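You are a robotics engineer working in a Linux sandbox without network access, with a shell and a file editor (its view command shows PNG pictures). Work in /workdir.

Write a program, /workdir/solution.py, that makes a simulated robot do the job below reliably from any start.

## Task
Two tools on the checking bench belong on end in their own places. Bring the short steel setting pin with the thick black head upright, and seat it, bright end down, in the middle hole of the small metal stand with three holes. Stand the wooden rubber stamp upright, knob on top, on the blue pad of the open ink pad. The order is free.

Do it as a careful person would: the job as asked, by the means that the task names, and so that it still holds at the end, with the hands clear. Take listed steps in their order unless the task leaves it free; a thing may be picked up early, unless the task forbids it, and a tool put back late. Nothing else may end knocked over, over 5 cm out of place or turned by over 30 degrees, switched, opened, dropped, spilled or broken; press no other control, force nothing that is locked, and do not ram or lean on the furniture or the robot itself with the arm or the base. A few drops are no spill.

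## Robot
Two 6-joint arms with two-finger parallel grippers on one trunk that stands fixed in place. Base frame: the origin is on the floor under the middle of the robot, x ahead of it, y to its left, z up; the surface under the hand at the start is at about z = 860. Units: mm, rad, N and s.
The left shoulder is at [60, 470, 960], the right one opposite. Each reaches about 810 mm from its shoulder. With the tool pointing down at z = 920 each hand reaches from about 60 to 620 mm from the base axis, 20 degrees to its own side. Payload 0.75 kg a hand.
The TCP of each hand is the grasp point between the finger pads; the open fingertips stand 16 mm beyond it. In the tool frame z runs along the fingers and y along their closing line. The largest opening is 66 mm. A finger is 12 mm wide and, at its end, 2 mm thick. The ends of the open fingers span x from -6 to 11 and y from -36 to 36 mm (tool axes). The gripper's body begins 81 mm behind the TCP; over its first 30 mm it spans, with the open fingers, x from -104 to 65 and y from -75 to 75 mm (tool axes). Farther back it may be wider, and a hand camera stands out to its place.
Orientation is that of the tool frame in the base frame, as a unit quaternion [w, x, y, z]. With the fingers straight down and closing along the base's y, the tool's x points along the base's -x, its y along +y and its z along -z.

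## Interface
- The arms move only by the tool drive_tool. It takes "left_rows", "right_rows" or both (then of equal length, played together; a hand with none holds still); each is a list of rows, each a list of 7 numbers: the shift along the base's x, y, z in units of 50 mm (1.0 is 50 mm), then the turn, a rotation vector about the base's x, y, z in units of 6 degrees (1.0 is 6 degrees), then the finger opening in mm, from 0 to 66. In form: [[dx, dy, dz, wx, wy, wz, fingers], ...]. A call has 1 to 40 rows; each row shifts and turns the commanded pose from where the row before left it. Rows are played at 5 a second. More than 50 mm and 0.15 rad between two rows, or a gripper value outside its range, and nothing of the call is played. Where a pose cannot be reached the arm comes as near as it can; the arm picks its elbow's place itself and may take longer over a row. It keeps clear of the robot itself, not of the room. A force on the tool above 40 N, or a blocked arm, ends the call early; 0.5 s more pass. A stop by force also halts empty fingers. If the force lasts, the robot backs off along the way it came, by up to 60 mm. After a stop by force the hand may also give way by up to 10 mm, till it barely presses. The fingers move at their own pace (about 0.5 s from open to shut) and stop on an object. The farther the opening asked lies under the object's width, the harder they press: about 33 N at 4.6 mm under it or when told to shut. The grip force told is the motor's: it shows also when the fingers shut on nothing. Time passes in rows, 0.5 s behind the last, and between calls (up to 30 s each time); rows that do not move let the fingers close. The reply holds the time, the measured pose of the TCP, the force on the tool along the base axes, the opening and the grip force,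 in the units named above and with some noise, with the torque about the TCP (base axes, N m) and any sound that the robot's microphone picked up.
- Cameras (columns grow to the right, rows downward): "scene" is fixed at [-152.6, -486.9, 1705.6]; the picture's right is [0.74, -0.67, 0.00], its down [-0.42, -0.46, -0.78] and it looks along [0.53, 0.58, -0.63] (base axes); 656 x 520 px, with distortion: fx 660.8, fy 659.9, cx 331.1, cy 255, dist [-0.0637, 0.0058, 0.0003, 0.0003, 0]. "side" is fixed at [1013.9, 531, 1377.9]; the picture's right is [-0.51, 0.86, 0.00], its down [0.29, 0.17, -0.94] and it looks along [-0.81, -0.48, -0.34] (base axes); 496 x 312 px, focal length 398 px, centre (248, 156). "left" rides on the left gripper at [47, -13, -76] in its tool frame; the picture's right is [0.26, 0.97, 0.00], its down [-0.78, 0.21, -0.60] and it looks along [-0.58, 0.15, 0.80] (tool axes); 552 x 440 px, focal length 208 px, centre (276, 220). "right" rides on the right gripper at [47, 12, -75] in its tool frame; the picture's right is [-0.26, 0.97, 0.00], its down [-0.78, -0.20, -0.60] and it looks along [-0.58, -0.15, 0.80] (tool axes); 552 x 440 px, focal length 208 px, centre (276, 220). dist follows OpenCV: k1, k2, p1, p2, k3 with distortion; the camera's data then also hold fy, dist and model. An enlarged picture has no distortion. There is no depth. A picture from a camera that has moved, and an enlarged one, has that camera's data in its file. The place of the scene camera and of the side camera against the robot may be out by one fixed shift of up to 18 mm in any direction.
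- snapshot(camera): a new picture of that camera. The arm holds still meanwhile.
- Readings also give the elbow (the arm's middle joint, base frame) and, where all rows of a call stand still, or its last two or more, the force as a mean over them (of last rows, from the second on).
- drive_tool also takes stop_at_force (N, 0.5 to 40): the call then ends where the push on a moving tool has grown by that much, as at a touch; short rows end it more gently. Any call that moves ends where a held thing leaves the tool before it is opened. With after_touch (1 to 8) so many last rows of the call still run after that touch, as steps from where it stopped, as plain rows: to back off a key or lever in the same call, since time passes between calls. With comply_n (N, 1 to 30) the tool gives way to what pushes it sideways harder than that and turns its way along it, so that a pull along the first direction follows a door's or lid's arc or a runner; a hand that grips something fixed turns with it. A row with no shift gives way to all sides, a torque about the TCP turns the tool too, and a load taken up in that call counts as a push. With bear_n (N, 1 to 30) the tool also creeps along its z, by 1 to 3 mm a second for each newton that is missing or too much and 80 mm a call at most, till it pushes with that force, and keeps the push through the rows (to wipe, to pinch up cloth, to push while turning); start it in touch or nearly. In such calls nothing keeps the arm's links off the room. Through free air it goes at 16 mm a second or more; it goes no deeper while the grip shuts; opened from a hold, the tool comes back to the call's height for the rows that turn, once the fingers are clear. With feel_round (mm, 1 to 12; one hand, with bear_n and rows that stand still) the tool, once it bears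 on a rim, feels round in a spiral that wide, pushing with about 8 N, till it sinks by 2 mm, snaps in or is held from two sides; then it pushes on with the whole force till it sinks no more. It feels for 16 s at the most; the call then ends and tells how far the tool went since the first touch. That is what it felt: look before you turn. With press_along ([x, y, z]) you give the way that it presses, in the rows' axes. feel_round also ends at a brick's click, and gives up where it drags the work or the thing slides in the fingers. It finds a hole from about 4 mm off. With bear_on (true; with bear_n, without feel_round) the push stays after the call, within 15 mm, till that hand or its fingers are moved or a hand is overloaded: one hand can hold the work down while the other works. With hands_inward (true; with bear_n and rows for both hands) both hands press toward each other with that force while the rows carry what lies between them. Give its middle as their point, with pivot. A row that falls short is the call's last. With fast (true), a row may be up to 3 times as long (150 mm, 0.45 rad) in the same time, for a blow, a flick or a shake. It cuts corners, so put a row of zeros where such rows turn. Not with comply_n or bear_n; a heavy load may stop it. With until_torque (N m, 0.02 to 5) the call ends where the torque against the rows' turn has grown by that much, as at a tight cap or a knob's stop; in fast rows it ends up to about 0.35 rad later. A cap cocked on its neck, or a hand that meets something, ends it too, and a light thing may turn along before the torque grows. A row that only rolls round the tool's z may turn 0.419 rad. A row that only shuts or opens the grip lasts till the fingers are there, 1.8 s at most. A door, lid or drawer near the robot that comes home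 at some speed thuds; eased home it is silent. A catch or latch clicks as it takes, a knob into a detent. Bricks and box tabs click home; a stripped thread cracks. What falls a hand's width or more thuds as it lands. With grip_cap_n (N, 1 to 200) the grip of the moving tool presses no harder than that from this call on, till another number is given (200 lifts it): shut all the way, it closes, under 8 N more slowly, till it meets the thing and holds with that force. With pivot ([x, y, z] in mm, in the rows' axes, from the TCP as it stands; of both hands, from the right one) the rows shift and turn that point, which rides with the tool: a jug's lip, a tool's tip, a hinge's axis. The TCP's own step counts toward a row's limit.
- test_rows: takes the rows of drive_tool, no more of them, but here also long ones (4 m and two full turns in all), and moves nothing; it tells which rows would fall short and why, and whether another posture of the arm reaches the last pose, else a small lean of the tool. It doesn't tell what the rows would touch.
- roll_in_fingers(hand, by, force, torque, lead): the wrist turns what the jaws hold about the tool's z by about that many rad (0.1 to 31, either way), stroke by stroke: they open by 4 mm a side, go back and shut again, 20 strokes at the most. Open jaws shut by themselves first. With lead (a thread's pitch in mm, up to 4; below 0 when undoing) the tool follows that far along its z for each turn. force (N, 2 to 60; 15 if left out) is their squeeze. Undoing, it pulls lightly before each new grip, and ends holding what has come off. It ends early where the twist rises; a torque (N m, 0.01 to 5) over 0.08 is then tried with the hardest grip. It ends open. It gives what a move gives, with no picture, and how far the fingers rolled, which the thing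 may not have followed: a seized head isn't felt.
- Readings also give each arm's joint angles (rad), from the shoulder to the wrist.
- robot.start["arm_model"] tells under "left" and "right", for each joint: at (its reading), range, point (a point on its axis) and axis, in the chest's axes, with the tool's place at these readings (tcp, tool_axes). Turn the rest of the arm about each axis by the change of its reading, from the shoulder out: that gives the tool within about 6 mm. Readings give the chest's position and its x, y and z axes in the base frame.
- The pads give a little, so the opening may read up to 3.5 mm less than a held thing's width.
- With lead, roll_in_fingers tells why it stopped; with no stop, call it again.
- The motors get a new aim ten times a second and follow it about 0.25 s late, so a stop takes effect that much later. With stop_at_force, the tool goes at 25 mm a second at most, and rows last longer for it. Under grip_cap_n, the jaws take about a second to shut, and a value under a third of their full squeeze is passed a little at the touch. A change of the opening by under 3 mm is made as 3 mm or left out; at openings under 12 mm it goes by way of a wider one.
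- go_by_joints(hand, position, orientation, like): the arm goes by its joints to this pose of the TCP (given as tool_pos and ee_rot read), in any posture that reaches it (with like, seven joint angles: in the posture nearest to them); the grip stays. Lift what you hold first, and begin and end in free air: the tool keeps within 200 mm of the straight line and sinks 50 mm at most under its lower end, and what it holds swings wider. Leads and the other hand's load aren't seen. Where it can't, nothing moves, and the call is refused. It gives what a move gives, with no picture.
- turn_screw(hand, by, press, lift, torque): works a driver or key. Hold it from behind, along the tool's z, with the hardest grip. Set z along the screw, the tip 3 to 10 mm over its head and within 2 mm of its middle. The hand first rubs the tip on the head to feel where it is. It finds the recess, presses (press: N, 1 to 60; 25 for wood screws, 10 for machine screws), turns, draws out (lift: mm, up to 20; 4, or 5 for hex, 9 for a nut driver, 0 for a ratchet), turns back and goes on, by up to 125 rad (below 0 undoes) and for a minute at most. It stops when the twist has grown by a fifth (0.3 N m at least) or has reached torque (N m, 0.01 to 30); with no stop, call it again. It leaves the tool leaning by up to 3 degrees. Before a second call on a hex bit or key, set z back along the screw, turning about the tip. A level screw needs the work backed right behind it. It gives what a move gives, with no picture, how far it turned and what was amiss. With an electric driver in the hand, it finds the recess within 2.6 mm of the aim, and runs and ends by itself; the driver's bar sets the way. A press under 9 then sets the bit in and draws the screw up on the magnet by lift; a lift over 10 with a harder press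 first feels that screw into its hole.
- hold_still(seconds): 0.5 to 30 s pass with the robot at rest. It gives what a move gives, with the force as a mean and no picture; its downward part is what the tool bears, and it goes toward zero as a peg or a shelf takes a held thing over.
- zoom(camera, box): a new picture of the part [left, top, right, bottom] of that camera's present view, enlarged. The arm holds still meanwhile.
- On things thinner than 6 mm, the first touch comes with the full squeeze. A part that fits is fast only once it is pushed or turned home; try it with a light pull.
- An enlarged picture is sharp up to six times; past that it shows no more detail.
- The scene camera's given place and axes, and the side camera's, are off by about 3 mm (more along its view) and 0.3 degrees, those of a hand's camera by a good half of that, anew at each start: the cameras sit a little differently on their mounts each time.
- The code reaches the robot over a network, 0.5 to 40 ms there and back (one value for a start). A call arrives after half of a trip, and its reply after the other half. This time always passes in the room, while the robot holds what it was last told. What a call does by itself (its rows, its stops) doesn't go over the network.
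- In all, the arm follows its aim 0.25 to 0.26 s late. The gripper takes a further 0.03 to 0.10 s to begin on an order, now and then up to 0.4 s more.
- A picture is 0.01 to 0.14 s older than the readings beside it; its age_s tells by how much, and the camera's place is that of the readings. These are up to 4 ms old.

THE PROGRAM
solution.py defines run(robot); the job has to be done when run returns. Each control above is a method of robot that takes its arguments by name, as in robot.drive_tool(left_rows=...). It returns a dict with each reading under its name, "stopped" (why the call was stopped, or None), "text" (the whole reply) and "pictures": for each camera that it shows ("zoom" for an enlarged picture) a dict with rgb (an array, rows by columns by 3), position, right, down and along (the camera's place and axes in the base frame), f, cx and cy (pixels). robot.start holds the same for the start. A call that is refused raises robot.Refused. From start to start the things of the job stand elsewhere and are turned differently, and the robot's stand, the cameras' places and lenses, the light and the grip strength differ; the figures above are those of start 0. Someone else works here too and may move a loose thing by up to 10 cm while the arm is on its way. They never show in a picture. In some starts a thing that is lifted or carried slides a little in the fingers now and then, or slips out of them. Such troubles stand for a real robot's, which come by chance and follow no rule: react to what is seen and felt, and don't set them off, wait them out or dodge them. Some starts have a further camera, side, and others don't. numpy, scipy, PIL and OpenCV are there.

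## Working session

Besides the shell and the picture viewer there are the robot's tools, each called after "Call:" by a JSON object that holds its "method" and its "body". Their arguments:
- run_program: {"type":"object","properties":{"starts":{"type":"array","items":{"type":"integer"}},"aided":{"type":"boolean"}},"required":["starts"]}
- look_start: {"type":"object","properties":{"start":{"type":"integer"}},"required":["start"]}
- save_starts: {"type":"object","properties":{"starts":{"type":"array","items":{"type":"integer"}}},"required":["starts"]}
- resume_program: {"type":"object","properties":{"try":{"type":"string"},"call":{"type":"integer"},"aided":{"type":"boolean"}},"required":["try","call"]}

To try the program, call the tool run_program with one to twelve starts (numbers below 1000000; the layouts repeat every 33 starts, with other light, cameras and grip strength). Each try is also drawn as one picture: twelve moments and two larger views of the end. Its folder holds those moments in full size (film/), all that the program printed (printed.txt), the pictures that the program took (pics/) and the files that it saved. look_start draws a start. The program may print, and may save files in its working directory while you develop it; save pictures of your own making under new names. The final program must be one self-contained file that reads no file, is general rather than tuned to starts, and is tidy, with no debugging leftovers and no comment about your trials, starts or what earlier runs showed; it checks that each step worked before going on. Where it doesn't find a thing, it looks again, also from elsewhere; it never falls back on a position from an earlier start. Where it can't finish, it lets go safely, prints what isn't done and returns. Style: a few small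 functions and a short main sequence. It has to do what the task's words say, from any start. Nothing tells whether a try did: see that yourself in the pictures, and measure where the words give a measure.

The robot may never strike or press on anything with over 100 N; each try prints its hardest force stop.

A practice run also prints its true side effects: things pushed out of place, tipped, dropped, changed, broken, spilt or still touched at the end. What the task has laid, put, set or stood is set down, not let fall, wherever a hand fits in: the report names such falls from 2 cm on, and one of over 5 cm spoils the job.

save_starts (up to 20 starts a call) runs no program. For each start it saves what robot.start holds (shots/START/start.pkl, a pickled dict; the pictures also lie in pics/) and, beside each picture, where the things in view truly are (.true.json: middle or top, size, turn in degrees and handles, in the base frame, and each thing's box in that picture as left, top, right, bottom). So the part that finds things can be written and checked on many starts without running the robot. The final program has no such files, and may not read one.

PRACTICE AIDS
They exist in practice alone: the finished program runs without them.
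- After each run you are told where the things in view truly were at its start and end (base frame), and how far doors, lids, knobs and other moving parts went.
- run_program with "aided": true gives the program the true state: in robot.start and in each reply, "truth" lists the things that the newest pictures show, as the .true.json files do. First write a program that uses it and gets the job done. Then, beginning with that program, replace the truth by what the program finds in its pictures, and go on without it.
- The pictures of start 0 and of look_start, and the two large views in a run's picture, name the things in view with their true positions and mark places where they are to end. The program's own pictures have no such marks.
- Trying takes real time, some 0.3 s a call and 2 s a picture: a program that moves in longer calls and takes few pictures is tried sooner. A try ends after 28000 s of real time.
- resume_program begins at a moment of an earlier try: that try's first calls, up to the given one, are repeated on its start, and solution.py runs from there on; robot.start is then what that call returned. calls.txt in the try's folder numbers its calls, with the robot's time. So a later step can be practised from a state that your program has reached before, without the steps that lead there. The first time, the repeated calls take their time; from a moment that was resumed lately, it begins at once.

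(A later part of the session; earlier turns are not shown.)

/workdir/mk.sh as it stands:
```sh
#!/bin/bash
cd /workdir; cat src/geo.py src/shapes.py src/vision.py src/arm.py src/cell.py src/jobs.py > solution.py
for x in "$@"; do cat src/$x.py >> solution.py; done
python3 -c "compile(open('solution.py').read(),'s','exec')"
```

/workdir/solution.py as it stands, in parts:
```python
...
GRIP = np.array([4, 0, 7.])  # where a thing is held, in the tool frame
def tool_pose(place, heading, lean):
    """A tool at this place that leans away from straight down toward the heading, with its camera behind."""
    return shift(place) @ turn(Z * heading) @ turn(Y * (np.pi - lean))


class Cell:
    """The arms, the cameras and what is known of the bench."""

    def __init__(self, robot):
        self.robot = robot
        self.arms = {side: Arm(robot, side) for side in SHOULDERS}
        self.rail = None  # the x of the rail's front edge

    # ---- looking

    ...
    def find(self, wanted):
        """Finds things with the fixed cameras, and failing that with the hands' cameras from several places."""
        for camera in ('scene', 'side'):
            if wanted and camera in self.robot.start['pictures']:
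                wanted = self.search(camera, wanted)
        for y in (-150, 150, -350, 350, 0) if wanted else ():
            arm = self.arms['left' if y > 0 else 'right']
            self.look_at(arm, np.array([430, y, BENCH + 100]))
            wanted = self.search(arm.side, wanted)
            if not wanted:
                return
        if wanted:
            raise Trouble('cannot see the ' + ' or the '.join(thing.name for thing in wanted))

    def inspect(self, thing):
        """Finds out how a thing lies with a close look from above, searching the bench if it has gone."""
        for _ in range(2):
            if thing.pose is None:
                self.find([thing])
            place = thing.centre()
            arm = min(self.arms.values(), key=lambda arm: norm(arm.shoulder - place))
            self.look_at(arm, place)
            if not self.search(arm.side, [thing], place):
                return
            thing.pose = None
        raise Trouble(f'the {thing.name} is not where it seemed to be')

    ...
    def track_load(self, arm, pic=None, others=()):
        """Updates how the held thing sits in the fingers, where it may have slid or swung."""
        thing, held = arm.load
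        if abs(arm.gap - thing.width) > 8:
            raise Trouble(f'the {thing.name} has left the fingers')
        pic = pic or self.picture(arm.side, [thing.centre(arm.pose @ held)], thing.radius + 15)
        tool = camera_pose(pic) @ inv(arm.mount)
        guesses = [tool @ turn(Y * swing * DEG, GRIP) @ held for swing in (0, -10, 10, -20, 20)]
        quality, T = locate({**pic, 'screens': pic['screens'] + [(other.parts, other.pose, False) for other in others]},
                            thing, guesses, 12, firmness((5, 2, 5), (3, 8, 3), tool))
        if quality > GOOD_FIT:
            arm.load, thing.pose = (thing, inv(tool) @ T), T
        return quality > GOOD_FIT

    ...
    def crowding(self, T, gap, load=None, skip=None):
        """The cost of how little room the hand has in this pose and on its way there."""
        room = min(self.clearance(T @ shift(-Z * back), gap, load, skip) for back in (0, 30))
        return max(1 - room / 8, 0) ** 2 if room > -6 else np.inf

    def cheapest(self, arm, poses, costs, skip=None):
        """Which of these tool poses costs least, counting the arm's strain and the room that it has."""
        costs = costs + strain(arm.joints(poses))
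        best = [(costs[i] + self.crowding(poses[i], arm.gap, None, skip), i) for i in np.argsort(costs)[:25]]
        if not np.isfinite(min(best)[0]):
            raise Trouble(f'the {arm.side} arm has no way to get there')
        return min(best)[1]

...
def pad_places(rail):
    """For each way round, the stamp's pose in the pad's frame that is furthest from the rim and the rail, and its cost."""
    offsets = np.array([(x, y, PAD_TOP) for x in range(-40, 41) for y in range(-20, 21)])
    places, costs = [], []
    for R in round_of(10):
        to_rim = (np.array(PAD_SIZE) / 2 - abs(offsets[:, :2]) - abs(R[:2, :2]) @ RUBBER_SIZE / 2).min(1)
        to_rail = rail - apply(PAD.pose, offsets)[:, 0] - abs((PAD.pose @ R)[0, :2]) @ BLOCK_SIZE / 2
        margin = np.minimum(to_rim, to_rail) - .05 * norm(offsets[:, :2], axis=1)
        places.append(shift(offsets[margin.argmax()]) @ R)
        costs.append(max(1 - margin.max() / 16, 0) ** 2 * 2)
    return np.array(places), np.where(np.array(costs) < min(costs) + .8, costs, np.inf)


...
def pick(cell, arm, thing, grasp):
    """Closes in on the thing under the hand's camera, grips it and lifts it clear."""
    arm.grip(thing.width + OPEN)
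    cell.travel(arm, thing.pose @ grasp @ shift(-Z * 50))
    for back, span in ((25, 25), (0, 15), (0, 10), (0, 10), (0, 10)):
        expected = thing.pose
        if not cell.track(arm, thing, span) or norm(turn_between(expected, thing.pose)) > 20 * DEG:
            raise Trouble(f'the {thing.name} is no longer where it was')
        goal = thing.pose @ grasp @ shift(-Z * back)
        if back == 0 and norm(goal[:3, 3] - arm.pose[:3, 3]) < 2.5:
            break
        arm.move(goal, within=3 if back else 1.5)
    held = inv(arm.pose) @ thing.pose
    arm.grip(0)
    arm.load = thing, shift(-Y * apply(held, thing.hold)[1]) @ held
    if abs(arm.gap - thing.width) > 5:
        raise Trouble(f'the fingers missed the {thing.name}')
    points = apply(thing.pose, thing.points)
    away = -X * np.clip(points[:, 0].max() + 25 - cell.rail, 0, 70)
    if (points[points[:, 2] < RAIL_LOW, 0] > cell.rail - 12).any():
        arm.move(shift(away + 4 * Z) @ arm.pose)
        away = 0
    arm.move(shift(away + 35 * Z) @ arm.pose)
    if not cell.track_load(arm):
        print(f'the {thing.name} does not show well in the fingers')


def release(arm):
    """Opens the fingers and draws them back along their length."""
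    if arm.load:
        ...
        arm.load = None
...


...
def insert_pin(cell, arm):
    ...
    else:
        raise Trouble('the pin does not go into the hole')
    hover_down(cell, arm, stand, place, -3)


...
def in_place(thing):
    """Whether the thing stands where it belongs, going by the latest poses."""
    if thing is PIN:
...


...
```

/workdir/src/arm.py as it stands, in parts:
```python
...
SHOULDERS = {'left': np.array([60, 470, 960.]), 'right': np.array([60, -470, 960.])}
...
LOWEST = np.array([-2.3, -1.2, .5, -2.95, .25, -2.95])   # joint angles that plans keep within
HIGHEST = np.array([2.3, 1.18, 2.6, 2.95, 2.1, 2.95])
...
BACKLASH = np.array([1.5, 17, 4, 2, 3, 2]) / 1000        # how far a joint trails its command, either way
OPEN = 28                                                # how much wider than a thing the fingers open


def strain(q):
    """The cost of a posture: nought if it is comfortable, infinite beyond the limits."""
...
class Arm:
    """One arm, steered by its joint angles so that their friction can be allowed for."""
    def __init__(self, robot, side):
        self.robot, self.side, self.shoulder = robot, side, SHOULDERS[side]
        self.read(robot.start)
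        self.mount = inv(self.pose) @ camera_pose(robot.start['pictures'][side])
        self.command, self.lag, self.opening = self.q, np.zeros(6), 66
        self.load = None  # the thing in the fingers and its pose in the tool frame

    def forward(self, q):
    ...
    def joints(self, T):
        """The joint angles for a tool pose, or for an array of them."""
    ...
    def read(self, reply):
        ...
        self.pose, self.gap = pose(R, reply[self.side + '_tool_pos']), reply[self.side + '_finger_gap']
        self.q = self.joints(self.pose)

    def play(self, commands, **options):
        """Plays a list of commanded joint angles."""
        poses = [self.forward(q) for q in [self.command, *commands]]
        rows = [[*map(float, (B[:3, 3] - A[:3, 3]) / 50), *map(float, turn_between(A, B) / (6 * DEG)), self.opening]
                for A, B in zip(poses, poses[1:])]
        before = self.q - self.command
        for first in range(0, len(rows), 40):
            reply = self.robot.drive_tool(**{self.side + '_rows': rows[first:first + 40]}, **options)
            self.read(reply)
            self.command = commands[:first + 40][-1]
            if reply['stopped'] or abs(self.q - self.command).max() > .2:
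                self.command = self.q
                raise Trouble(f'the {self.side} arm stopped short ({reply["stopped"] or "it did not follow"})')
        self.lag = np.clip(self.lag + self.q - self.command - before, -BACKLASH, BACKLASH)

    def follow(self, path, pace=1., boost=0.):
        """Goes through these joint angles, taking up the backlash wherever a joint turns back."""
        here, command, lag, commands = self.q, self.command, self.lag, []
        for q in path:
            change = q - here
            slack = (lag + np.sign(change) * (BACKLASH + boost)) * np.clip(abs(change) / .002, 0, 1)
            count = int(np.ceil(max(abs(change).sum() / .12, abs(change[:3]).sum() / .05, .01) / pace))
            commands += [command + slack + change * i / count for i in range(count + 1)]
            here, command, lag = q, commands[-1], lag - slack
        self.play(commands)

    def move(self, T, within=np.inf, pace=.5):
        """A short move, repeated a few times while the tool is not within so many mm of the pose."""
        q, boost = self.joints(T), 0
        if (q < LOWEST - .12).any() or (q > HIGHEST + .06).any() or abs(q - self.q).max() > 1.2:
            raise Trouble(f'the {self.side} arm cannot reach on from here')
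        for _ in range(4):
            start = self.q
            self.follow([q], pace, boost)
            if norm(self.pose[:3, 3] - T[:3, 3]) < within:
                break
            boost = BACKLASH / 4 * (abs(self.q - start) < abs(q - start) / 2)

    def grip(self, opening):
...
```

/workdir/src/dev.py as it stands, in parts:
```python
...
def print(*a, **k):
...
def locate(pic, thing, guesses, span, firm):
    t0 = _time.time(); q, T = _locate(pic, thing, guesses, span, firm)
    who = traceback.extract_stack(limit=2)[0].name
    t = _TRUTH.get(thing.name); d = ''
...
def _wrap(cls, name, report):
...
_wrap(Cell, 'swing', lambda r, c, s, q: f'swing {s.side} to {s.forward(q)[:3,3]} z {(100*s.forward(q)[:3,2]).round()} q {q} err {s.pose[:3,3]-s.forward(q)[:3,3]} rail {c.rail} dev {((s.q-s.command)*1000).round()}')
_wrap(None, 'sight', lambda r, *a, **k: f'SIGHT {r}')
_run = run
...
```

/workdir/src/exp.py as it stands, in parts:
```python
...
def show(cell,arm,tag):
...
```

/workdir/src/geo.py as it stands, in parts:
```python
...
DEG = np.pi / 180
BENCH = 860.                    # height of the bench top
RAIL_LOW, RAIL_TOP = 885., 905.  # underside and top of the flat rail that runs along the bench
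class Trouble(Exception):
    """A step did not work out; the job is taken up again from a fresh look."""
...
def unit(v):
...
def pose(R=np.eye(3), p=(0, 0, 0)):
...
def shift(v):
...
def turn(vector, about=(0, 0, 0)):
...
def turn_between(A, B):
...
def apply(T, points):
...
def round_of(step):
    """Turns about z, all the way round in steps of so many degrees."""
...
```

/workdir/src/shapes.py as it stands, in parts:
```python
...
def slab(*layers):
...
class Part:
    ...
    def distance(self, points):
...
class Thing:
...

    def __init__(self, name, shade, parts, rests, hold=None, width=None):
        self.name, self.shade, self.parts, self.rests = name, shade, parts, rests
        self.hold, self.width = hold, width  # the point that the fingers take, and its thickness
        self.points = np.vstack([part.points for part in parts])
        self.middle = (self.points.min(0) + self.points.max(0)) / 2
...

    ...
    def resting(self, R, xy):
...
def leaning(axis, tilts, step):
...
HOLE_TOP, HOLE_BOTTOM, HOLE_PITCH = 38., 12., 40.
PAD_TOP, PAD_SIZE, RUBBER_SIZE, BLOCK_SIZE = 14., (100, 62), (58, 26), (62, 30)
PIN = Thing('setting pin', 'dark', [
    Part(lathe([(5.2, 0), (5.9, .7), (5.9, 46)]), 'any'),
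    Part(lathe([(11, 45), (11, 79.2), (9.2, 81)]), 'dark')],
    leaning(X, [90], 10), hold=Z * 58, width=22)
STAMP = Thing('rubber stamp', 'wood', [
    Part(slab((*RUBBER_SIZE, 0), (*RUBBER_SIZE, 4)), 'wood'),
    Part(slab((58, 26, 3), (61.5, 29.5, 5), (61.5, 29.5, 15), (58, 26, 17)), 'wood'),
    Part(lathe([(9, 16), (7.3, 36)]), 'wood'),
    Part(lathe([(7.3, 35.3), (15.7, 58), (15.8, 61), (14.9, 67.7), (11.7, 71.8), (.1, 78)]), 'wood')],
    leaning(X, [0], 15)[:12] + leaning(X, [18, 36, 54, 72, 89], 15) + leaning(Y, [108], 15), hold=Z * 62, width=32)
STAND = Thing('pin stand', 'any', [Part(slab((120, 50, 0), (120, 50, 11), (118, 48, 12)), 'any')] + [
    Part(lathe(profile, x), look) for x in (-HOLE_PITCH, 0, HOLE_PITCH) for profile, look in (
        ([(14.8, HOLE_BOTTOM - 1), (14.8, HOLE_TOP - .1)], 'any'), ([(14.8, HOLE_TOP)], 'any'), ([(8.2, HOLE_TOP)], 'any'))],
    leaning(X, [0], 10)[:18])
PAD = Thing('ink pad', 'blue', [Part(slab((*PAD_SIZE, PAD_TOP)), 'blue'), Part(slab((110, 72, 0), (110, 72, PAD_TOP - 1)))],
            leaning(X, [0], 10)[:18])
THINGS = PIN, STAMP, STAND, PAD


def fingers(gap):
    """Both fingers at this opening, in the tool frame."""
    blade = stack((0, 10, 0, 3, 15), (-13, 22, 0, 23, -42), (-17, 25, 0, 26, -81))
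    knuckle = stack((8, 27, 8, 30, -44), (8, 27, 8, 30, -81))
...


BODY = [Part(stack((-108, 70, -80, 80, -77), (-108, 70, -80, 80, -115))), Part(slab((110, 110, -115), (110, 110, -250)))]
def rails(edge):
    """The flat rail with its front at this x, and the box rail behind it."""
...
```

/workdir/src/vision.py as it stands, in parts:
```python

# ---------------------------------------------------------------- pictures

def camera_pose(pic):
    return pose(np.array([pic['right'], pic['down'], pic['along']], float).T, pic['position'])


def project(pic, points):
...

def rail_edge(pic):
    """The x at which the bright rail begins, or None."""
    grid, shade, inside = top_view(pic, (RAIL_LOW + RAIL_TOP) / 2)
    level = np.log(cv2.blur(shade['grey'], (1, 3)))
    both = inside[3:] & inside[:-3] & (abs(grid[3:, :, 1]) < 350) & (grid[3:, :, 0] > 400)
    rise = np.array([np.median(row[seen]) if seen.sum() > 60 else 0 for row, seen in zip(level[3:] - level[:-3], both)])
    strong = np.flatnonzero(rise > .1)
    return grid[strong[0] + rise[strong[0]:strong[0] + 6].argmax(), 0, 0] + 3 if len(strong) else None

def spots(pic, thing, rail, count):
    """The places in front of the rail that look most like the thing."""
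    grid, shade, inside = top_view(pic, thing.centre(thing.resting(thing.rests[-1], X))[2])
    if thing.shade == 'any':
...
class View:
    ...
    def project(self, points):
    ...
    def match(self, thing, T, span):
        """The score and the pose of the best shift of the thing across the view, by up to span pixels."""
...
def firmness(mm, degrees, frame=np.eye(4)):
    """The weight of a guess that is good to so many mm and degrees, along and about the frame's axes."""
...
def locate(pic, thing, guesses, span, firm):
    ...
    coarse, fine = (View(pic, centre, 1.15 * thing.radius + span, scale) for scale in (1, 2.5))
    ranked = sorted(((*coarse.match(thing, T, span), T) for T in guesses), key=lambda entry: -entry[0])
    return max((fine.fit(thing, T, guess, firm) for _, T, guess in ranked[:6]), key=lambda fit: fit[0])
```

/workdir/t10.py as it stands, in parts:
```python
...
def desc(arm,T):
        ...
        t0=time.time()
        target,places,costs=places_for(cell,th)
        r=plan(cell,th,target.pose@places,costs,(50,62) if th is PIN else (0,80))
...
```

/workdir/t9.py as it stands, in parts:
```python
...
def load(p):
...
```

```bash
cd /workdir && cp -r src src_v1 && python3 - <<'E'
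import re
def sub(f,a,b):
    s=open(f).read(); assert s.count(a)==1,(f,a,s.count(a)); open(f,'w').write(s.replace(a,b))
f='src/shapes.py'
sub(f,'''    def __init__(self, name, shade, parts, rests, hold=None, width=None):
        self.name, self.shade, self.parts, self.rests = name, shade, parts, rests
        self.hold, self.width = hold, width  # the point that the fingers take, and its thickness
''','''    def __init__(self, name, shade, parts, rests, leans=(), width=None):
        self.name, self.shade, self.parts = name, shade, parts
        self.rests, self.leans = rests, list(leans)  # how it may lie on the bench, and against something
        self.width = width                           # its thickness where the fingers take it
''')
sub(f,"leaning(X, [90], 10), hold=Z * 58, width=22)","leaning(X, [90], 10), leaning(X, [0], 360) + leaning(X, [45, 68, 112], 15), width=22)")
sub(f,"leaning(X, [0], 15)[:12] + leaning(X, [18, 36, 54, 72, 89], 15) + leaning(Y, [108], 15), hold=Z * 62, width=32)",
      "leaning(X, [89], 15) + leaning(Y, [108], 15) + leaning(X, [0], 15), leaning(X, [18, 36, 54, 72, 105], 15), width=32)")
sub(f,"THINGS = PIN, STAMP, STAND, PAD\n","THINGS, TARGET = (PIN, STAMP, STAND, PAD), {PIN: STAND, STAMP: PAD}\n")
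sub(f,"(0, 10, 0, 3, 15), (-13","(-2, 10, 0, 3, 16), (-13")
f='src/vision.py'
sub(f,'''def rail_edge(pic):
    """The x at which the bright rail begins, or None."""
''','''def rail_edge(pic, known=None):
    """The x at which the bright rail begins; what was known of it if it does not show."""
''')
sub(f,'''    both = inside[3:] & inside[:-3] & (abs(grid[3:, :, 1]) < 350) & (grid[3:, :, 0] > 400)
''','''    x, y = grid[3:, :, 0], grid[3:, :, 1]
    both = inside[3:] & inside[:-3] & (abs(y) < 350) & (abs(x - known) < 35 if known else x > 400)
''')
sub(f,"if len(strong) else None","if len(strong) else known")
sub(f,"thing.rests[-1], X","thing.rests[0], X")
sub(f,'''    ranked = sorted(((*coarse.match(thing, T, span), T) for T in guesses), key=lambda entry: -entry[0])
    return max((fine.fit(thing, T, guess, firm) for _, T, guess in ranked[:6]), key=lambda fit: fit[0])
''','''    ranked = sorted(((*coarse.match(thing, T, span), T) for T in guesses), key=lambda entry: -entry[0])
    fits = [(*fine.fit(thing, T, guess, firm), guess) for _, T, guess in ranked[:6]]
    quality, T, guess = max(fits, key=lambda fit: fit[0])
    if .15 < quality < SURE_FIT + .1:
        nudges = [turn(way * 8 * DEG, thing.centre(T)) for way in (0 * X, X, Y, Z, -X, -Y, -Z)]
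        fits += [fine.fit(thing, nudge @ T, guess, firm) for nudge in nudges]
    return max(fits, key=lambda fit: fit[0])[:2]
''')
sub(f,'''# ---------------------------------------------------------------- pictures
''','''# ---------------------------------------------------------------- pictures

GOOD_FIT, SURE_FIT = .32, .45  # the least quality of a fit that is believed, and of one that ends a search

''')
f='src/arm.py'
sub(f,'''OPEN = 28                                                # how much wider than a thing the fingers open
''','''HOLD, GRIP = Z * 61, np.array([-1, 0, 6.])               # the point that is held: in the thing, and in the tool
OPEN = 30                                                # how much wider than a thing the fingers open
''')
sub(f,'''        self.read(robot.start)
        self.mount = inv(self.pose) @ camera_pose(robot.start['pictures'][side])
        self.command, self.lag, self.opening = self.q, np.zeros(6), 66
        self.load = None  # the thing in the fingers and its pose in the tool frame
''','''        self.load = self.held = None  # the thing in the fingers, and its pose in the tool frame
        self.read(robot.start)
        self.mount = inv(self.pose) @ camera_pose(robot.start['pictures'][side])
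        self.command, self.lag, self.opening = self.q, np.zeros(6), 66
        self.free = np.zeros(6), self.lag  # the command's lead and the lag when the arm last moved freely
''')
s=open(f).read()
s=s[:s.index("        self.q = self.joints(self.pose)\n")]+'''        self.q = self.joints(self.pose)
        if self.load:
            self.load.pose = self.pose @ self.held

    def play(self, commands):
        """Plays a list of commanded joint angles."""
        poses = [self.forward(q) for q in [self.command, *commands]]
        rows = [[*map(float, (B[:3, 3] - A[:3, 3]) / 50), *map(float, turn_between(A, B) / (6 * DEG)), self.opening]
                for A, B in zip(poses, poses[1:])]
        before = self.q - self.command
        for first in range(0, len(rows), 40):
            reply = self.robot.drive_tool(**{self.side + '_rows': rows[first:first + 40]})
            self.read(reply)
            self.command = commands[:first + 40][-1]
            if reply['stopped'] or abs(self.q - self.command).max() > .2:
                self.command = self.q
                raise Trouble(f'the {self.side} arm stopped short: {reply["stopped"] or "it did not follow"}')
        self.lag = np.clip(self.lag + self.q - self.command - before, -BACKLASH, BACKLASH)

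    def follow(self, path, pace=1., boost=0.):
        """Goes through these joint angles, taking up the backlash wherever a joint turns back."""
        start, here, command, lag, commands = self.pose[:3, 3], self.q, self.command, self.lag, []
        for q in path:
            change = q - here
            slack = (lag + np.sign(change) * (BACKLASH + boost)) * np.clip(abs(change) / .002, 0, 1)
            way = [self.forward(here + change * i / 8) for i in range(9)]
            effort = max(max(norm(B[:3, 3] - A[:3, 3]) / 25, norm(turn_between(A, B)) / .11) for A, B in zip(way, way[1:]))
            count = int(np.ceil(max(8 * effort, abs(change).max() / .11, .01) / pace))
            commands += [command + slack + change * i / count for i in range(count + 1)]
            here, command, lag = q, commands[-1], lag - slack
        self.play(commands)
        if norm(self.pose[:3, 3] - start) > norm(way[-1][:3, 3] - start) / 2:
            self.free = self.command - self.q, self.lag

    def ease(self):
        """Takes back what was commanded in vain against an obstacle."""
        self.play([self.q + self.free[0]])
        self.lag = self.free[1]

    def move(self, T, within=np.inf, pace=.3):
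        """A short move, repeated a few times while the tool is not within so many mm of the pose."""
        q, boost = self.joints(T), 0
        if (q < LOWEST - .12).any() or (q > HIGHEST + .06).any() or abs(q - self.q).max() > 1.2:
            raise Trouble(f'the {self.side} arm cannot reach on from here')
        for _ in range(4):
            start = self.q
            self.follow([q], pace, boost)
            if norm(self.pose[:3, 3] - T[:3, 3]) < within:
                return
            boost = BACKLASH / 4 * (abs(self.q - start) < abs(q - start) / 2)
        self.ease()

    def touch_down(self, reach):
        """Sinks in small steps until the load bears on something, and tells whether it did within reach."""
        start, heights = self.pose, [self.pose[2, 3]]
        while heights[-1] > heights[0] - reach and len(heights) < reach:
            self.move(shift(Z * (heights[-1] - 3.5 - heights[0])) @ start)
            heights.append(self.pose[2, 3])
            if len(heights) > 3 and heights[-4] - heights[-1] < 3.5:
                self.ease()
                return True
        return False

    def grip(self, opening):
        self.opening = float(opening)
        self.play([self.command] * 3)
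'''
open(f,'w').write(s)
E
cat > src/cell.py <<'E'


# ---------------------------------------------------------------- the work cell

def tool_pose(place, heading, lean):
    """A tool at this place that leans away from straight down toward the heading, with its camera behind."""
    return shift(place) @ turn(Z * heading * DEG) @ turn(Y * (180 - lean) * DEG)


def known_things(besides):
    return [thing for thing in THINGS if thing.pose is not None and thing is not besides]


class Cell:
    """The arms, the cameras and what is known of the bench."""

    def __init__(self, robot):
        self.robot = robot
        self.arms = {side: Arm(robot, side) for side in SHOULDERS}
        self.rail = None  # the x of the rail's front edge

    def nearest_arm(self, place):
        return min(self.arms.values(), key=lambda arm: norm(arm.shoulder - place))

    # ---- looking

    def picture(self, camera, places=None, radius=0):
        """A new picture, enlarged round the places if any are given and in view."""
        lens, arm, box = self.robot.start['pictures'][camera], self.arms.get(camera), None
        if places is not None:
            T = arm.pose @ arm.mount if arm else camera_pose(lens)
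            lens = {**lens, 'right': T[:3, 0], 'down': T[:3, 1], 'along': T[:3, 2], 'position': T[:3, 3]}
            size = np.array(lens['rgb'].shape[1::-1])
            uv = project(lens, [place + radius * way for place in places for way in [*T[:3, :3].T, *-T[:3, :3].T]]).clip(0, size)
            half = size * np.clip((np.ptp(uv, axis=0) / size).max(), 1 / 6, 1) / 2
            centre = np.clip((uv.min(0) + uv.max(0)) / 2, half, size - half)
            box = [int(v) for v in (*(centre - half), *(centre + half))]
        reply = self.robot.zoom(camera=camera, box=box) if box else self.robot.snapshot(camera=camera)
        pic = reply['pictures']['zoom' if box else camera]
        return {**pic, 'screens': [(fingers(arm.gap), camera_pose(pic) @ inv(arm.mount), True)] if arm else []}

    def fit(self, pic, thing, guesses, span, firm):
        """Locates a thing, knowing that the rails and the other things may hide some of it."""
        screens = [(rails(self.rail), np.eye(4), False)] + [(other.parts, other.pose, False) for other in known_things(thing)]
        return locate({**pic, 'screens': pic['screens'] + screens}, thing, guesses, span, firm)

    def examine(self, camera, thing, spot):
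        """The quality and the pose of the best fit of a thing that lies anyhow at this spot."""
        pic = self.picture(camera, [spot], 1.15 * thing.radius + 25)
        guesses = [thing.resting(R, spot) for R in thing.rests + thing.leans]
        quality, T = self.fit(pic, thing, guesses, 30, firmness(15, 10 if thing.leans else 3))
        ray = thing.centre(T) - pic['position']
        return quality, T if camera in self.arms else shift(-ray * thing.height(T) / ray[2]) @ T

    def search(self, camera, things, likely=()):
        """Looks for things at the likely places and then all over the view. Those not found have no pose after."""
        pic = self.picture(camera)
        self.rail = rail_edge(pic, self.rail)
        for thing in things if self.rail else ():
            best = GOOD_FIT, None
            for spot in [*likely, *spots(pic, thing, self.rail, 5)]:
                best = max(best, self.examine(camera, thing, spot), key=lambda fit: fit[0])
                if best[0] > SURE_FIT:
                    break
            thing.pose = best[1]

    def find(self, *things):
        """Finds things that have no pose: with the fixed cameras, then with the hands' cameras from several places."""
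        fixed = [(camera, None) for camera in ('scene', 'side') if camera in self.robot.start['pictures']]
        for camera, y in fixed + [('right', -130), ('left', 130), ('right', -330), ('left', 330), ('right', 0), (None, None)]:
            missing = [thing for thing in things if thing.pose is None]
            if not missing:
                return
            if camera is None:
                raise Trouble('cannot see the ' + ' or the '.join(thing.name for thing in missing))
            if y is None:
                self.park()
            else:
                self.look_at(self.arms[camera], np.array([400, y, BENCH + 80]))
            self.search(camera, missing)

    def inspect(self, thing, arm=None, like=None):
        """Finds out how a thing lies with a close look, following it if it has moved. Gives the arm that looked."""
        for _ in range(4):
            self.find(thing)
            place = thing.centre()
            eye = arm or self.nearest_arm(place)
            self.look_at(eye, place, like)
            self.search(eye.side, [thing], [place])
            if thing.pose is not None and norm(thing.centre() - place) < 50:
                return eye
        raise Trouble(f'the {thing.name} is not where it seemed to be')

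    def track(self, pic, thing, span, degrees=4):
        """Updates the pose of a thing that is known to within span mm, and tells whether it was seen there."""
        ray = unit(thing.centre() - pic['position'])
        guesses = [shift(ray * depth * span) @ thing.pose for depth in (0, -.4, .4)]
        quality, T = self.fit(pic, thing, guesses, span, firmness(span / 2, degrees))
        if quality > GOOD_FIT:
            thing.pose = T
        return quality > GOOD_FIT

    def track_load(self, arm, pic=None):
        """Updates how the load sits in the fingers, where it may have slid or swung, and tells whether it showed."""
        thing = arm.load
        if arm.gap < EMPTY:
            raise Trouble(f'the {thing.name} has left the fingers')
        pic = pic or self.picture(arm.side, [thing.centre()], thing.radius + 20)
        tool = camera_pose(pic) @ inv(arm.mount)
        swings = [Y * angle for angle in (0, -10, 10, -20, 20, -32, 32, -45, 45)] + [12 * X, -12 * X, 12 * Z, -12 * Z]
        guesses = [tool @ turn(swing * DEG, GRIP) @ arm.held for swing in swings]
        quality, T = self.fit(pic, thing, guesses, 15, firmness((6, 3, 6), 10, tool))
        if quality > GOOD_FIT:
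            arm.held, thing.pose = inv(tool) @ T, T
        return quality > GOOD_FIT

    # ---- moving

    def clearance(self, T, gap, skip=None, held=None):
        """How near the hand in this pose comes to anything but skip; skip moves along with it if it is held."""
        moving = [(part, T) for part in fingers(gap) + BODY] + ([] if held is None else [(skip.hull, T @ held)])
        fixed = [(thing.hull, thing.pose) for thing in known_things(skip)]
        marks = [apply(place, part.points) for part, place in fixed]
        if self.rail:
            fixed += [(part, np.eye(4)) for part in rails(self.rail)]
            marks += [[(self.rail + x, T[1, 3] + y, z) for y in range(-200, 200, 10)] for x, z in ((0, RAIL_TOP), (128, BENCH + 104))]
        corners = np.vstack([apply(place, part.points) for part, place in moving])
        gaps = [part.distance(apply(inv(place), corners)).min() for part, place in fixed]
        gaps += [part.distance(apply(inv(place), np.vstack(marks))).min() for part, place in moving if marks]
        return min([corners[:, 2].min() - BENCH] + gaps)

    def crowding(self, T, gap, skip=None):
        """The cost of how little room the hand has in this pose and on its way there."""
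        room = min(self.clearance(T @ shift(-Z * back), gap, skip) for back in (0, 30))
        return max(1 - room / 8, 0) ** 2 if room > -4 else np.inf

    def cheapest(self, arm, poses, costs):
        """Which of these tool poses costs least, counting the arm's strain, its way there and the room that it has."""
        q = arm.joints(poses)
        costs = costs + strain(q) + abs(q - arm.q).sum(1) / 20
        cost, i = min((costs[i] + self.crowding(poses[i], 66, arm.load), i) for i in np.argsort(costs)[:25])
        if not np.isfinite(cost):
            raise Trouble(f'the {arm.side} arm has no way to get there')
        return i

    def swing(self, arm, q):
        """Goes to these joint angles on as low a way as is clear."""
        for lift in (0, .04, .08, .14, .22, .32):
            start, end = arm.q - lift * np.eye(6)[1], q - lift * np.eye(6)[1]
            room = [self.clearance(arm.forward(start + share * (end - start)), arm.gap, arm.load, arm.held) for share in np.linspace(0, 1, 16)]
            if min(room) > (20 if lift else min(20, room[0] - 1, room[-1] - 1)):
                break
        arm.follow([start, end, q] if lift else [q])

    def park(self, besides=None):
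        for arm in self.arms.values():
            q = arm.joints(tool_pose((300, arm.shoulder[1], BENCH + 290), 0, 0))
            if arm is not besides and not arm.load and abs(arm.q - q).max() > .2:
                self.swing(arm, q)

    def travel(self, arm, T):
        self.park(besides=arm)
        self.swing(arm, arm.joints(T))

    def look_at(self, arm, place, like=None):
        """Brings the hand to where its camera sees the place well, past the stamp if it holds that."""
        like = tool_pose(place, 0, 10) if like is None else like
        ways = [(tool_pose(place, heading, lean) @ shift((-10, aside, -back)), back / 100)
                for heading in range(0, 360, 15) for lean in (0, 10, 20, 30, 40) for back in (140, 200)
                for aside in ((-85, 85) if arm.load is STAMP else (0,))]
        costs = np.array([cost + norm(turn_between(like, T)) for T, cost in ways])
        poses = np.array([T for T, _ in ways])
        self.travel(arm, poses[self.cheapest(arm, poses, costs)])
E
sed -i 's/^OPEN = 30 .*/OPEN, EMPTY = 30, 6                                      # how much wider than a thing the fingers open; the gap of empty ones/' src/arm.py
cat > src/jobs.py <<'E'


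# ---------------------------------------------------------------- planning

SLANTS = {PIN: (50, 62), STAMP: (0, 80)}  # the angles between the fingers and a thing at which it can be put in its place


def grasps(start):
    """Tool poses in the frame of a thing that lies so, with the camera toward its foot; their slants; their costs."""
    ways = [(heading, slant) for heading in range(0, 360, 15) for slant in (0, 15, 30, 40, 48, 55, 62, 70, 80, 90, 105, 120)]
    poses = np.array([tool_pose(HOLD, *way) @ shift(-GRIP) for way in ways])
    slope = abs((start @ poses)[:, 2, 1])  # the fingers should close on a level line
    slants = np.array(ways)[:, 1]
    return poses, slants, slants / 100 + (slope / .3) ** 2


def pad_places(rail):
    """For each way round, the stamp's pose in the pad's frame that is furthest from the rim and the rail, and its cost."""
    offsets = np.array([(x, y, PAD_TOP) for x in range(-40, 41) for y in range(-20, 21)])
    places, costs = [], []
    for R in round_of(10):
        to_rim = (np.array(PAD_SIZE) / 2 - abs(offsets[:, :2]) - abs(R[:2, :2]) @ RUBBER_SIZE / 2).min(1)
        to_rail = rail - apply(PAD.pose, offsets)[:, 0] - abs((PAD.pose @ R)[0, :2]) @ BLOCK_SIZE / 2
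        margin = np.minimum(to_rim, to_rail - 4) - .05 * norm(offsets[:, :2], axis=1)
        places.append(shift(offsets[margin.argmax()]) @ R)
        costs.append(max(1 - margin.max() / 16, 0) ** 2 * 2)
    return np.array(places), np.where(np.array(costs) < min(costs) + .8, costs, np.inf)


def final_places(cell, thing):
    """The poses in which the thing may end, and their costs."""
    places, costs = (shift(Z * HOLE_BOTTOM) @ round_of(15), np.zeros(24)) if thing is PIN else pad_places(cell.rail)
    return TARGET[thing].pose @ places, costs


def spare_places(cell, thing):
    """Poses on free parts of the bench, costed by how well the arm nearest to the target could take the thing from there."""
    shoulder = cell.nearest_arm(TARGET[thing].centre()).shoulder
    free = [xy for xy in np.array([(cell.rail - x, y) for x in (110, 150, 190) for y in range(-350, 351, 50)])
            if all(norm(other.centre()[:2] - xy) > other.radius + 85 for other in known_things(thing))]
    ways = [(R, xy, shoulder[:2] - xy) for xy in free for R in thing.rests]
    costs = [3 * max(1 - R[:, 2] @ (*unit(back), 1, 0), 0) + (max(norm(back) - 450, 0) / 150) ** 2 for R, _, back in ways]
    return np.array([thing.resting(R, xy) for R, xy, _ in ways]), np.array(costs)


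def plan(cell, thing, goals, goal_costs, slants=(0, 120)):
    """The arm and the grasp with which the thing is moved to one of the goals most easily, or None."""
    height = thing.height(thing.pose)
    start = shift(-Z * height * (height < 12)) @ thing.pose
    poses, slant, costs = grasps(start)
    costs = np.where((slants[0] <= slant) & (slant <= slants[1]), costs, np.inf)
    options = []
    for arm in cell.arms.values():
        taking = costs + np.maximum(*(strain(arm.joints(start @ poses @ shift(-Z * back))) for back in (0, 45)))
        for i in np.flatnonzero(taking < taking.min() + 3):
            cost = taking[i] + cell.crowding(start @ poses[i], thing.width + OPEN, thing)
            putting = goal_costs + strain(arm.joints(goals @ poses[i]))
            options += [(cost + putting[k], arm, poses[i], goals[k]) for k in np.argsort(putting)[:3]]
    options = sorted((option for option in options if option[0] < 8), key=lambda option: option[0])[:30]
    costs = [cost + cell.crowding(goal @ grasp, 66, thing) for cost, _, grasp, goal in options]
    return options[np.argmin(costs)][1:3] if options and min(costs) < 8 else None


# ---------------------------------------------------------------- handling

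def pick(cell, thing, arm, grasp):
    """Closes in on the thing under the hand's camera, grips it and lifts it clear."""
    arm.grip(thing.width + OPEN)
    cell.travel(arm, thing.pose @ grasp @ shift(-Z * 55))
    for back, span in ((25, 25), (0, 15), (0, 10), (0, 10), (None, 10)):
        expected, pic = thing.pose, cell.picture(arm.side, [thing.centre()], thing.radius + span)
        if not cell.track(pic, thing, span) or norm(turn_between(expected, thing.pose)) > 20 * DEG:
            raise Trouble(f'the {thing.name} is no longer where it was')
        if back is None or norm(apply(thing.pose, HOLD) - apply(arm.pose, GRIP)) < 2.5:
            break
        arm.move(thing.pose @ grasp @ shift(-Z * back), within=3 if back else 2)
    held = inv(arm.pose) @ thing.pose
    arm.grip(0)
    if abs(arm.gap - thing.width) > 5:
        raise Trouble(f'the fingers missed the {thing.name}')
    arm.load, arm.held = thing, shift(-Y * apply(held, HOLD)[1]) @ held
    points = apply(thing.pose, thing.points)
    away = -X * np.clip(points[:, 0].max() + 25 - cell.rail, 0, 80)
    if (points[points[:, 2] < RAIL_LOW, 0] > cell.rail - 12).any():
        arm.move(shift(away + 6 * Z) @ arm.pose)
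        away = 0
    arm.move(shift(away + 45 * Z) @ arm.pose)
    cell.track_load(arm)
    return arm


def release(arm):
    """Opens the fingers and draws them back along their length."""
    arm.load = arm.held = None
    arm.grip(66)
    arm.move(shift(10 * Z) @ arm.pose @ shift(-Z * 55))


def best_place(cell, arm):
    """The final pose of the load that suits the way it is held."""
    places, costs = final_places(cell, arm.load)
    poses = places @ inv(arm.held)
    if arm.load is PIN:  # the hand should not look along the row of holes
        costs = costs + .5 * (poses[:, :3, 0] @ STAND.pose[:3, 0]) ** 2 + .5 * (poses[:, :3, 2] @ STAND.pose[:3, 0]) ** 2
    return places[cell.cheapest(arm, poses, costs)]


def bring_over(cell, arm, height):
    """Carries the load to a height over its place, with a look at the target on the way. Gives the place on the target."""
    target = TARGET[arm.load]
    cell.inspect(target, arm, like=best_place(cell, arm) @ inv(arm.held))
    cell.track_load(arm)
    place = best_place(cell, arm)
    cell.travel(arm, shift(Z * height) @ place @ inv(arm.held))
    return inv(target.pose) @ place


def hover(cell, arm, place, height, span=6, within=1.5, pace=.3):
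    """Brings the load to a height over its place and looks. Gives where its foot is from there, and whether both showed."""
    thing, target = arm.load, TARGET[arm.load]
    arm.move(target.pose @ shift(Z * height) @ place @ inv(arm.held), within, pace)
    pic = cell.picture(arm.side, [thing.centre(), target.centre()], 60)
    seen = cell.track_load(arm, pic) & cell.track(pic, target, span, 1.5)
    return (inv(target.pose) @ thing.pose)[:3, 3] - place[:3, 3], seen


def insert_pin(cell, arm):
    depth = HOLE_TOP - HOLE_BOTTOM
    place = bring_over(cell, arm, depth + 25)
    if not hover(cell, arm, place, depth + 15, span=15, within=3)[1]:
        raise Trouble('lost sight of the pin or its stand')
    for _ in range(8):
        offset, seen = hover(cell, arm, place, depth + 5)
        if seen and norm(offset[:2]) < 1.3:
            offset, seen = hover(cell, arm, place, depth - 9, within=np.inf, pace=.1)
            if seen and offset[2] < depth - 4:
                break
    else:
        raise Trouble('the pin does not go into the hole')
    hover(cell, arm, place, 3, within=np.inf, pace=.1)
    arm.touch_down(12)
    release(arm)


def set_stamp(cell, arm):
    place = bring_over(cell, arm, 45)
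    hover(cell, arm, place, 38, span=12, within=3)
    hover(cell, arm, place, 14, span=8, within=2.5)
    if not arm.touch_down(30):
        raise Trouble('the stamp met nothing where the pad should be')
    offset, _ = hover(cell, arm, place, (inv(PAD.pose) @ STAMP.pose)[2, 3] - PAD_TOP, within=np.inf)
    if offset[2] > 12:
        raise Trouble('the stamp has caught on something above the pad')
    release(arm)


def set_aside(cell, arm):
    """Sets the load down on the bench, where it can be taken afresh."""
    places, costs = spare_places(cell, arm.load)
    place = places[cell.cheapest(arm, places @ inv(arm.held), costs)]
    cell.travel(arm, shift(Z * 35) @ place @ inv(arm.held))
    cell.track_load(arm)
    arm.move(shift(Z * 14) @ place @ inv(arm.held), within=3)
    arm.touch_down(40)
    release(arm)


def recover(cell):
    """Gets the hands clear after trouble, keeping hold of a load that is still there."""
    for arm in cell.arms.values():
        try:
            if arm.load:
                arm.grip(0)
                if arm.gap < EMPTY:
                    arm.load.pose = arm.load.resting(arm.load.rests[0], arm.load.centre())
                    arm.load = arm.held = None
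            if arm.load:
                arm.move(shift(Z * np.clip(60 - arm.load.height(arm.load.pose), 0, 40)) @ arm.pose)
            elif arm.pose[2, 3] < BENCH + 110:
                release(arm)
        except (Trouble, cell.robot.Refused) as trouble:
            print(trouble)


# ---------------------------------------------------------------- the job

def in_place(thing, slack=0):
    """Whether the thing stands where it belongs, going by the latest poses."""
    T = inv(TARGET[thing].pose) @ thing.pose
    if thing is PIN:
        return T[2, 2] > np.cos(12 * DEG) and norm(T[:2, 3]) < 8 + slack and T[2, 3] < HOLE_BOTTOM + 8 + slack
    rubber = apply(T, slab((*RUBBER_SIZE, 0)))
    return T[2, 2] > np.cos(10 * DEG) and (abs(rubber[:, :2]) < np.array(PAD_SIZE) / 2 + 4 + slack).all()


def confirmed(cell, camera, thing):
    """Whether one picture shows both the target and the thing in its place on it."""
    target = TARGET[thing]
    if thing.pose is None or target.pose is None or not in_place(thing, slack=25):
        return False
    before, pic = target.centre(), cell.picture(camera, [thing.centre(), target.centre()], 85)
    if not cell.track(pic, target, 30):
        return False
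    thing.pose = shift(target.centre() - before) @ thing.pose
    return cell.track(pic, thing, 20) and in_place(thing)


def attempt(cell, thing, regrasp):
    """One go at bringing the thing to its place; tells whether it is seen there afterwards."""
    arm = next((arm for arm in cell.arms.values() if arm.load), None)
    if arm and (regrasp or arm.load is not thing):
        set_aside(cell, arm)
        return False
    if not arm:
        cell.find(thing, TARGET[thing])
        if confirmed(cell, cell.inspect(thing).side, thing):
            return True
        direct = plan(cell, thing, *final_places(cell, thing), SLANTS[thing])
        way = direct or plan(cell, thing, *spare_places(cell, thing))
        if not way:
            raise Trouble(f'no hand can take the {thing.name} as it lies')
        arm = pick(cell, thing, *way)
        if not direct:
            set_aside(cell, arm)
            return False
    (insert_pin if thing is PIN else set_stamp)(cell, arm)
    cell.look_at(arm, TARGET[thing].centre() + 25 * Z, like=arm.pose)
    return confirmed(cell, arm.side, thing)


def do_job(cell, thing):
    troubles = 0
    for _ in range(8):
        try:
            if attempt(cell, thing, regrasp=troubles > 1):
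                return True
            troubles = 0
        except (Trouble, cell.robot.Refused) as trouble:
            print(trouble)
            recover(cell)
            troubles = troubles + 1 if any(arm.load for arm in cell.arms.values()) else 0
    return False


def run(robot):
    cell = Cell(robot)
    cell.search('scene', THINGS)
    for thing in (PIN, STAMP):
        do_job(cell, thing)
    cell.park()
    for thing in (PIN, STAMP):
        if not (confirmed(cell, 'scene', thing) or do_job(cell, thing)):
            print(f'not done: the {thing.name} is not in its place')
    cell.park()
E
python3 - <<'E'
s=open('/workdir/src/dev.py').read()
s=s.replace("_wrap(None, 'sight', lambda r, *a, **k: f'SIGHT {r}')","""_wrap(None, 'hover', lambda r, c, a, p, h, *x, **k: f'HOVER {h:.0f} {r}')
_wrap(None, 'confirmed', lambda r, c, cam, t: f'CONFIRMED {cam} {t.name} {r}')
_wrap(None, 'plan', lambda r, *a, **k: f'PLAN {r and (r[0].side, round(np.arccos(-r[1][2,2])/DEG))}')
_wrap(Arm, 'touch_down', lambda r, *a, **k: f'TOUCH {r}')
_wrap(Arm, 'ease', lambda r, *a, **k: f'EASE')
_wrap(Cell, 'track_load', lambda r, c, arm, *a, **k: f'HELD {r} {apply(arm.held, HOLD)} axis {(100*arm.held[:3,2]).round()} gap {arm.gap}')""")
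s=s.replace("traceback.extract_stack(limit=2)[0].name","traceback.extract_stack(limit=3)[0].name")
open('/workdir/src/dev.py','w').write(s)
s=open('/workdir/t10.py').read()
i=s.index("        target,places,costs")
s=s[:i]+'''        goals,costs=final_places(cell,th)
        r=plan(cell,th,goals,costs,SLANTS[th])
        if r is None: print(s,th.name,'NO PLAN'); continue
        arm,g=r; p0=th.pose; arm.q=arm.joints(th.pose@g); arm.load,arm.held=th,inv(g); goal=best_place(cell,arm); arm.load=arm.held=None; rel=inv(TARGET[th].pose)@goal
        print(f'{s:2d}',th.name[-3:],arm.side[0],f'b{np.arccos(-g[2,2])/DEG:.0f}',desc(arm,th.pose@g),f'c{cell.clearance(th.pose@g,th.width+OPEN,th):.0f} |',desc(arm,goal@g),f'c{cell.clearance(goal@g,66,th):.0f}',rel[:2,3].round(),f'{np.arctan(rel[1,0]/rel[0,0])/DEG:.0f} {time.time()-t0:.1f}s')
'''
open('/workdir/t10.py','w').write(s)
E
./mk.sh dev; export OMP_NUM_THREADS=1; python3 t10.py
```

```text
 0 pin r b55 hd    0 lean  35 q[ 0.6  1.4 -0.7  0.9 -1.8] s0.0 c2 | hd   -0 lean  55 q[ 0.1  2.2 -1.4  0.7  2. ] s0.0 c17 [0. 0.] 0 0.2s
 0 amp l b62 hd   -0 lean  19 q[ 0.8  0.9  0.3  1.3 -0.9] s0.0 c2 | hd  -59 lean  62 q[-0.1  2.5 -1.7  0.8  2.4] s0.6 c42 [0. 0.] -20 0.3s
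 2 amp l b62 hd   -0 lean  19 q[ 0.8  0.9  0.3  1.3 -0.9] s0.0 c2 | hd   72 lean  62 q[ 0.6  1.5  0.9  1.7 -2.3] s0.0 c30 [0. 0.] -0 0.3s
 3 pin r b55 hd    0 lean  35 q[ 0.7  1.2 -0.6  0.9 -2. ] s0.0 c2 | hd  -15 lean  55 q[ 0.3  1.9 -1.2  0.9  1.9] s0.0 c17 [0. 0.] -15 0.2s
 3 amp l b80 hd   -0 lean  37 q[ 0.8  1.   0.6  1.  -1. ] s0.0 c1 | hd  -92 lean  80 q[ 0.4  2.2 -1.6  1.3  2.5] s0.0 c19 [-0.  0.] -0 0.2s
 4 amp l b80 hd   -0 lean  37 q[ 0.8  1.   0.6  1.  -1. ] s0.0 c1 | hd    1 lean  80 q[ 0.3  2.3  1.6  1.3 -2.6] s0.0 c19 [0. 0.] 10 0.3s
 6 amp l b62 hd   -0 lean  19 q[ 0.8  0.9  0.3  1.3 -0.9] s0.0 c2 | hd   33 lean  62 q[ 0.1  2.3  1.   1.4 -2.4] s0.1 c40 [0. 0.] 10 0.3s
 8 pin r b55 hd    0 lean  35 q[ 0.7  1.2 -0.6  0.9 -2. ] s0.0 c2 | hd  -15 lean  55 q[ 0.3  1.9 -1.2  0.9  1.9] s0.0 c17 [0. 0.] -15 0.2s
 8 amp l b80 hd   -0 lean  37 q[ 0.8  1.   0.6  1.  -1. ] s0.0 c1 | hd   60 lean  80 q[ 0.6  1.8  1.3  1.6 -2.4] s0.0 c19 [0. 0.] -0 0.2s
 9 amp l b30 hd  -54 lean  30 q[ 0.7  1.1 -0.2  0.9  0.3] s0.0 c8 | hd   30 lean  30 q[ 0.7  1.   0.5  1.4 -1.4] s0.0 c22 [-6.  3.] -0 0.7s
10 amp l b80 hd   -0 lean  37 q[ 0.8  1.   0.6  1.  -1. ] s0.0 c1 | hd  -90 lean  80 q[ 0.4  2.2 -1.6  1.4  2.5] s0.0 c19 [0. 0.] -10 0.3s
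11 pin r b55 hd    0 lean  35 q[ 0.6  1.4 -0.7  0.9 -1.8] s0.0 c2 | hd   -0 lean  55 q[ 0.1  2.2 -1.4  0.7  2. ] s0.0 c17 [0. 0.] 0 0.2s
11 amp l b62 hd   -0 lean  19 q[ 0.8  0.9  0.3  1.3 -0.9] s0.0 c2 | hd   10 lean  62 q[ 0.1  2.3  1.2  1.2 -2.3] s0.0 c40 [0. 0.] 10 0.3s
12 amp l b80 hd   -1 lean  24 q[ 0.9  0.7  0.3  1.3 -0.9] s0.4 c9 | hd  -14 lean  80 q[ 0.4  2.1  1.8  1.2 -2.5] s0.0 c19 [0. 0.] -0 0.2s
13 amp l b80 hd   -0 lean  37 q[ 0.8  1.   0.6  1.  -1. ] s0.0 c1 | hd   57 lean  80 q[ 0.7  1.6  1.2  1.7 -2.3] s0.0 c19 [ 0. -0.] -0 0.2s
14 amp l b62 hd   -0 lean  19 q[ 0.8  0.9  0.3  1.3 -0.9] s0.0 c2 | hd   39 lean  62 q[ 0.2  2.1  1.3  1.2 -2.2] s0.0 c30 [0. 0.] -0 0.2s
15 amp l b80 hd   -0 lean  37 q[ 0.8  0.9  0.6  1.1 -1.1] s0.0 c1 | hd   20 lean  80 q[ 0.5  1.9  1.7  1.3 -2.4] s0.0 c17 [13. 10.] -0 0.2s
16 pin r b55 hd    0 lean  35 q[ 0.9  0.9 -0.6  1.  -2. ] s0.1 c2 | hd  -15 lean  55 q[ 0.4  1.7 -1.2  1.   1.9] s0.0 c17 [0. 0.] -15 0.1s
16 amp l b62 hd   -0 lean  19 q[ 0.8  0.9  0.2  1.2 -0.7] s0.0 c2 | hd   25 lean  62 q[ 0.2  2.1  1.3  1.2 -2.3] s0.0 c46 [-0. -0.] -0 0.2s
17 amp l b70 hd   -0 lean  27 q[ 0.9  0.7  0.4  1.3 -1. ] s0.4 c1 | hd  -66 lean  70 q[-0.   2.6 -2.   0.9  2.6] s1.0 c37 [0. 0.] -20 0.2s
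18 amp l b48 hd   -0 lean   5 q[ 0.8  0.8  0.1  1.5 -0.7] s0.0 c4 | hd  -71 lean  48 q[-0.1  2.4 -1.2  0.7  1.8] s0.3 c46 [0. 0.] -10 0.3s
19 amp l b80 hd   -0 lean  37 q[ 0.8  0.9  0.6  1.1 -1.1] s0.0 c1 | hd   42 lean  80 q[ 0.8  1.4  1.3  1.6 -2.2] s0.0 c19 [4. 0.] -10 0.2s
20 amp l b62 hd   -0 lean  19 q[ 0.8  0.9  0.3  1.3 -0.9] s0.0 c2 | hd  -92 lean  62 q[ 0.2  2.2 -1.4  1.   2.2] s0.0 c46 [0. 0.] -0 0.2s
22 amp l b62 hd   -0 lean  19 q[ 0.8  0.9  0.2  1.2 -0.7] s0.0 c2 | hd   28 lean  62 q[ 0.2  2.2  1.6  0.9 -2.2] s0.0 c39 [0. 0.] -0 0.2s
23 amp l b48 hd  -14 lean  18 q[ 0.8  0.8  0.2  1.3 -0.6] s0.1 c1 | hd  -81 lean  48 q[ 0.2  2.  -1.1  0.8  1.8] s0.0 c29 [ 0. -0.] -0 0.4s
25 amp l b62 hd   -0 lean  19 q[ 0.8  0.9  0.3  1.3 -0.9] s0.0 c2 | hd   20 lean  62 q[ 0.   2.4  1.6  0.9 -2.3] s0.4 c40 [0. 0.] 10 0.2s
26 amp l b80 hd   -0 lean  37 q[ 1.   0.6  0.5  1.2 -1. ] s1.0 c1 | hd   60 lean  80 q[ 0.7  1.4  1.2  1.8 -2.3] s0.1 c19 [ 0. -0.] -10 0.2s
27 amp l b80 hd   -0 lean  37 q[ 0.8  1.   0.6  1.  -1. ] s0.0 c1 | hd  -70 lean  80 q[ 0.3  2.3 -1.8  1.2  2.6] s0.1 c19 [ 0. -0.] -20 0.2s
28 amp l b62 hd   -0 lean  19 q[ 0.8  0.9  0.3  1.3 -0.9] s0.0 c2 | hd  107 lean  62 q[ 0.6  1.5  0.4  2.1 -2.7] s1.0 c42 [ 0. -0.] -20 0.3s
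29 amp l b80 hd   -0 lean  37 q[ 0.8  1.   0.6  1.  -1. ] s0.0 c1 | hd  -92 lean  80 q[ 0.4  2.2 -1.7  1.3  2.5] s0.0 c19 [ 0. -0.] -0 0.3s
30 amp l b55 hd  -54 lean  13 q[ 0.7  1.  -0.1  1.2 -0.8] s0.0 c5 | hd   -2 lean  55 q[ 0.3  1.9  1.3  0.7 -1.8] s0.0 c23 [36. -1.] 90 0.3s
32 amp l b80 hd   -0 lean  37 q[ 0.8  0.9  0.6  1.1 -1.1] s0.0 c1 | hd   32 lean  80 q[ 0.3  2.3  1.3  1.5 -2.6] s0.1 c19 [-0.  0.] 10 0.3s
```

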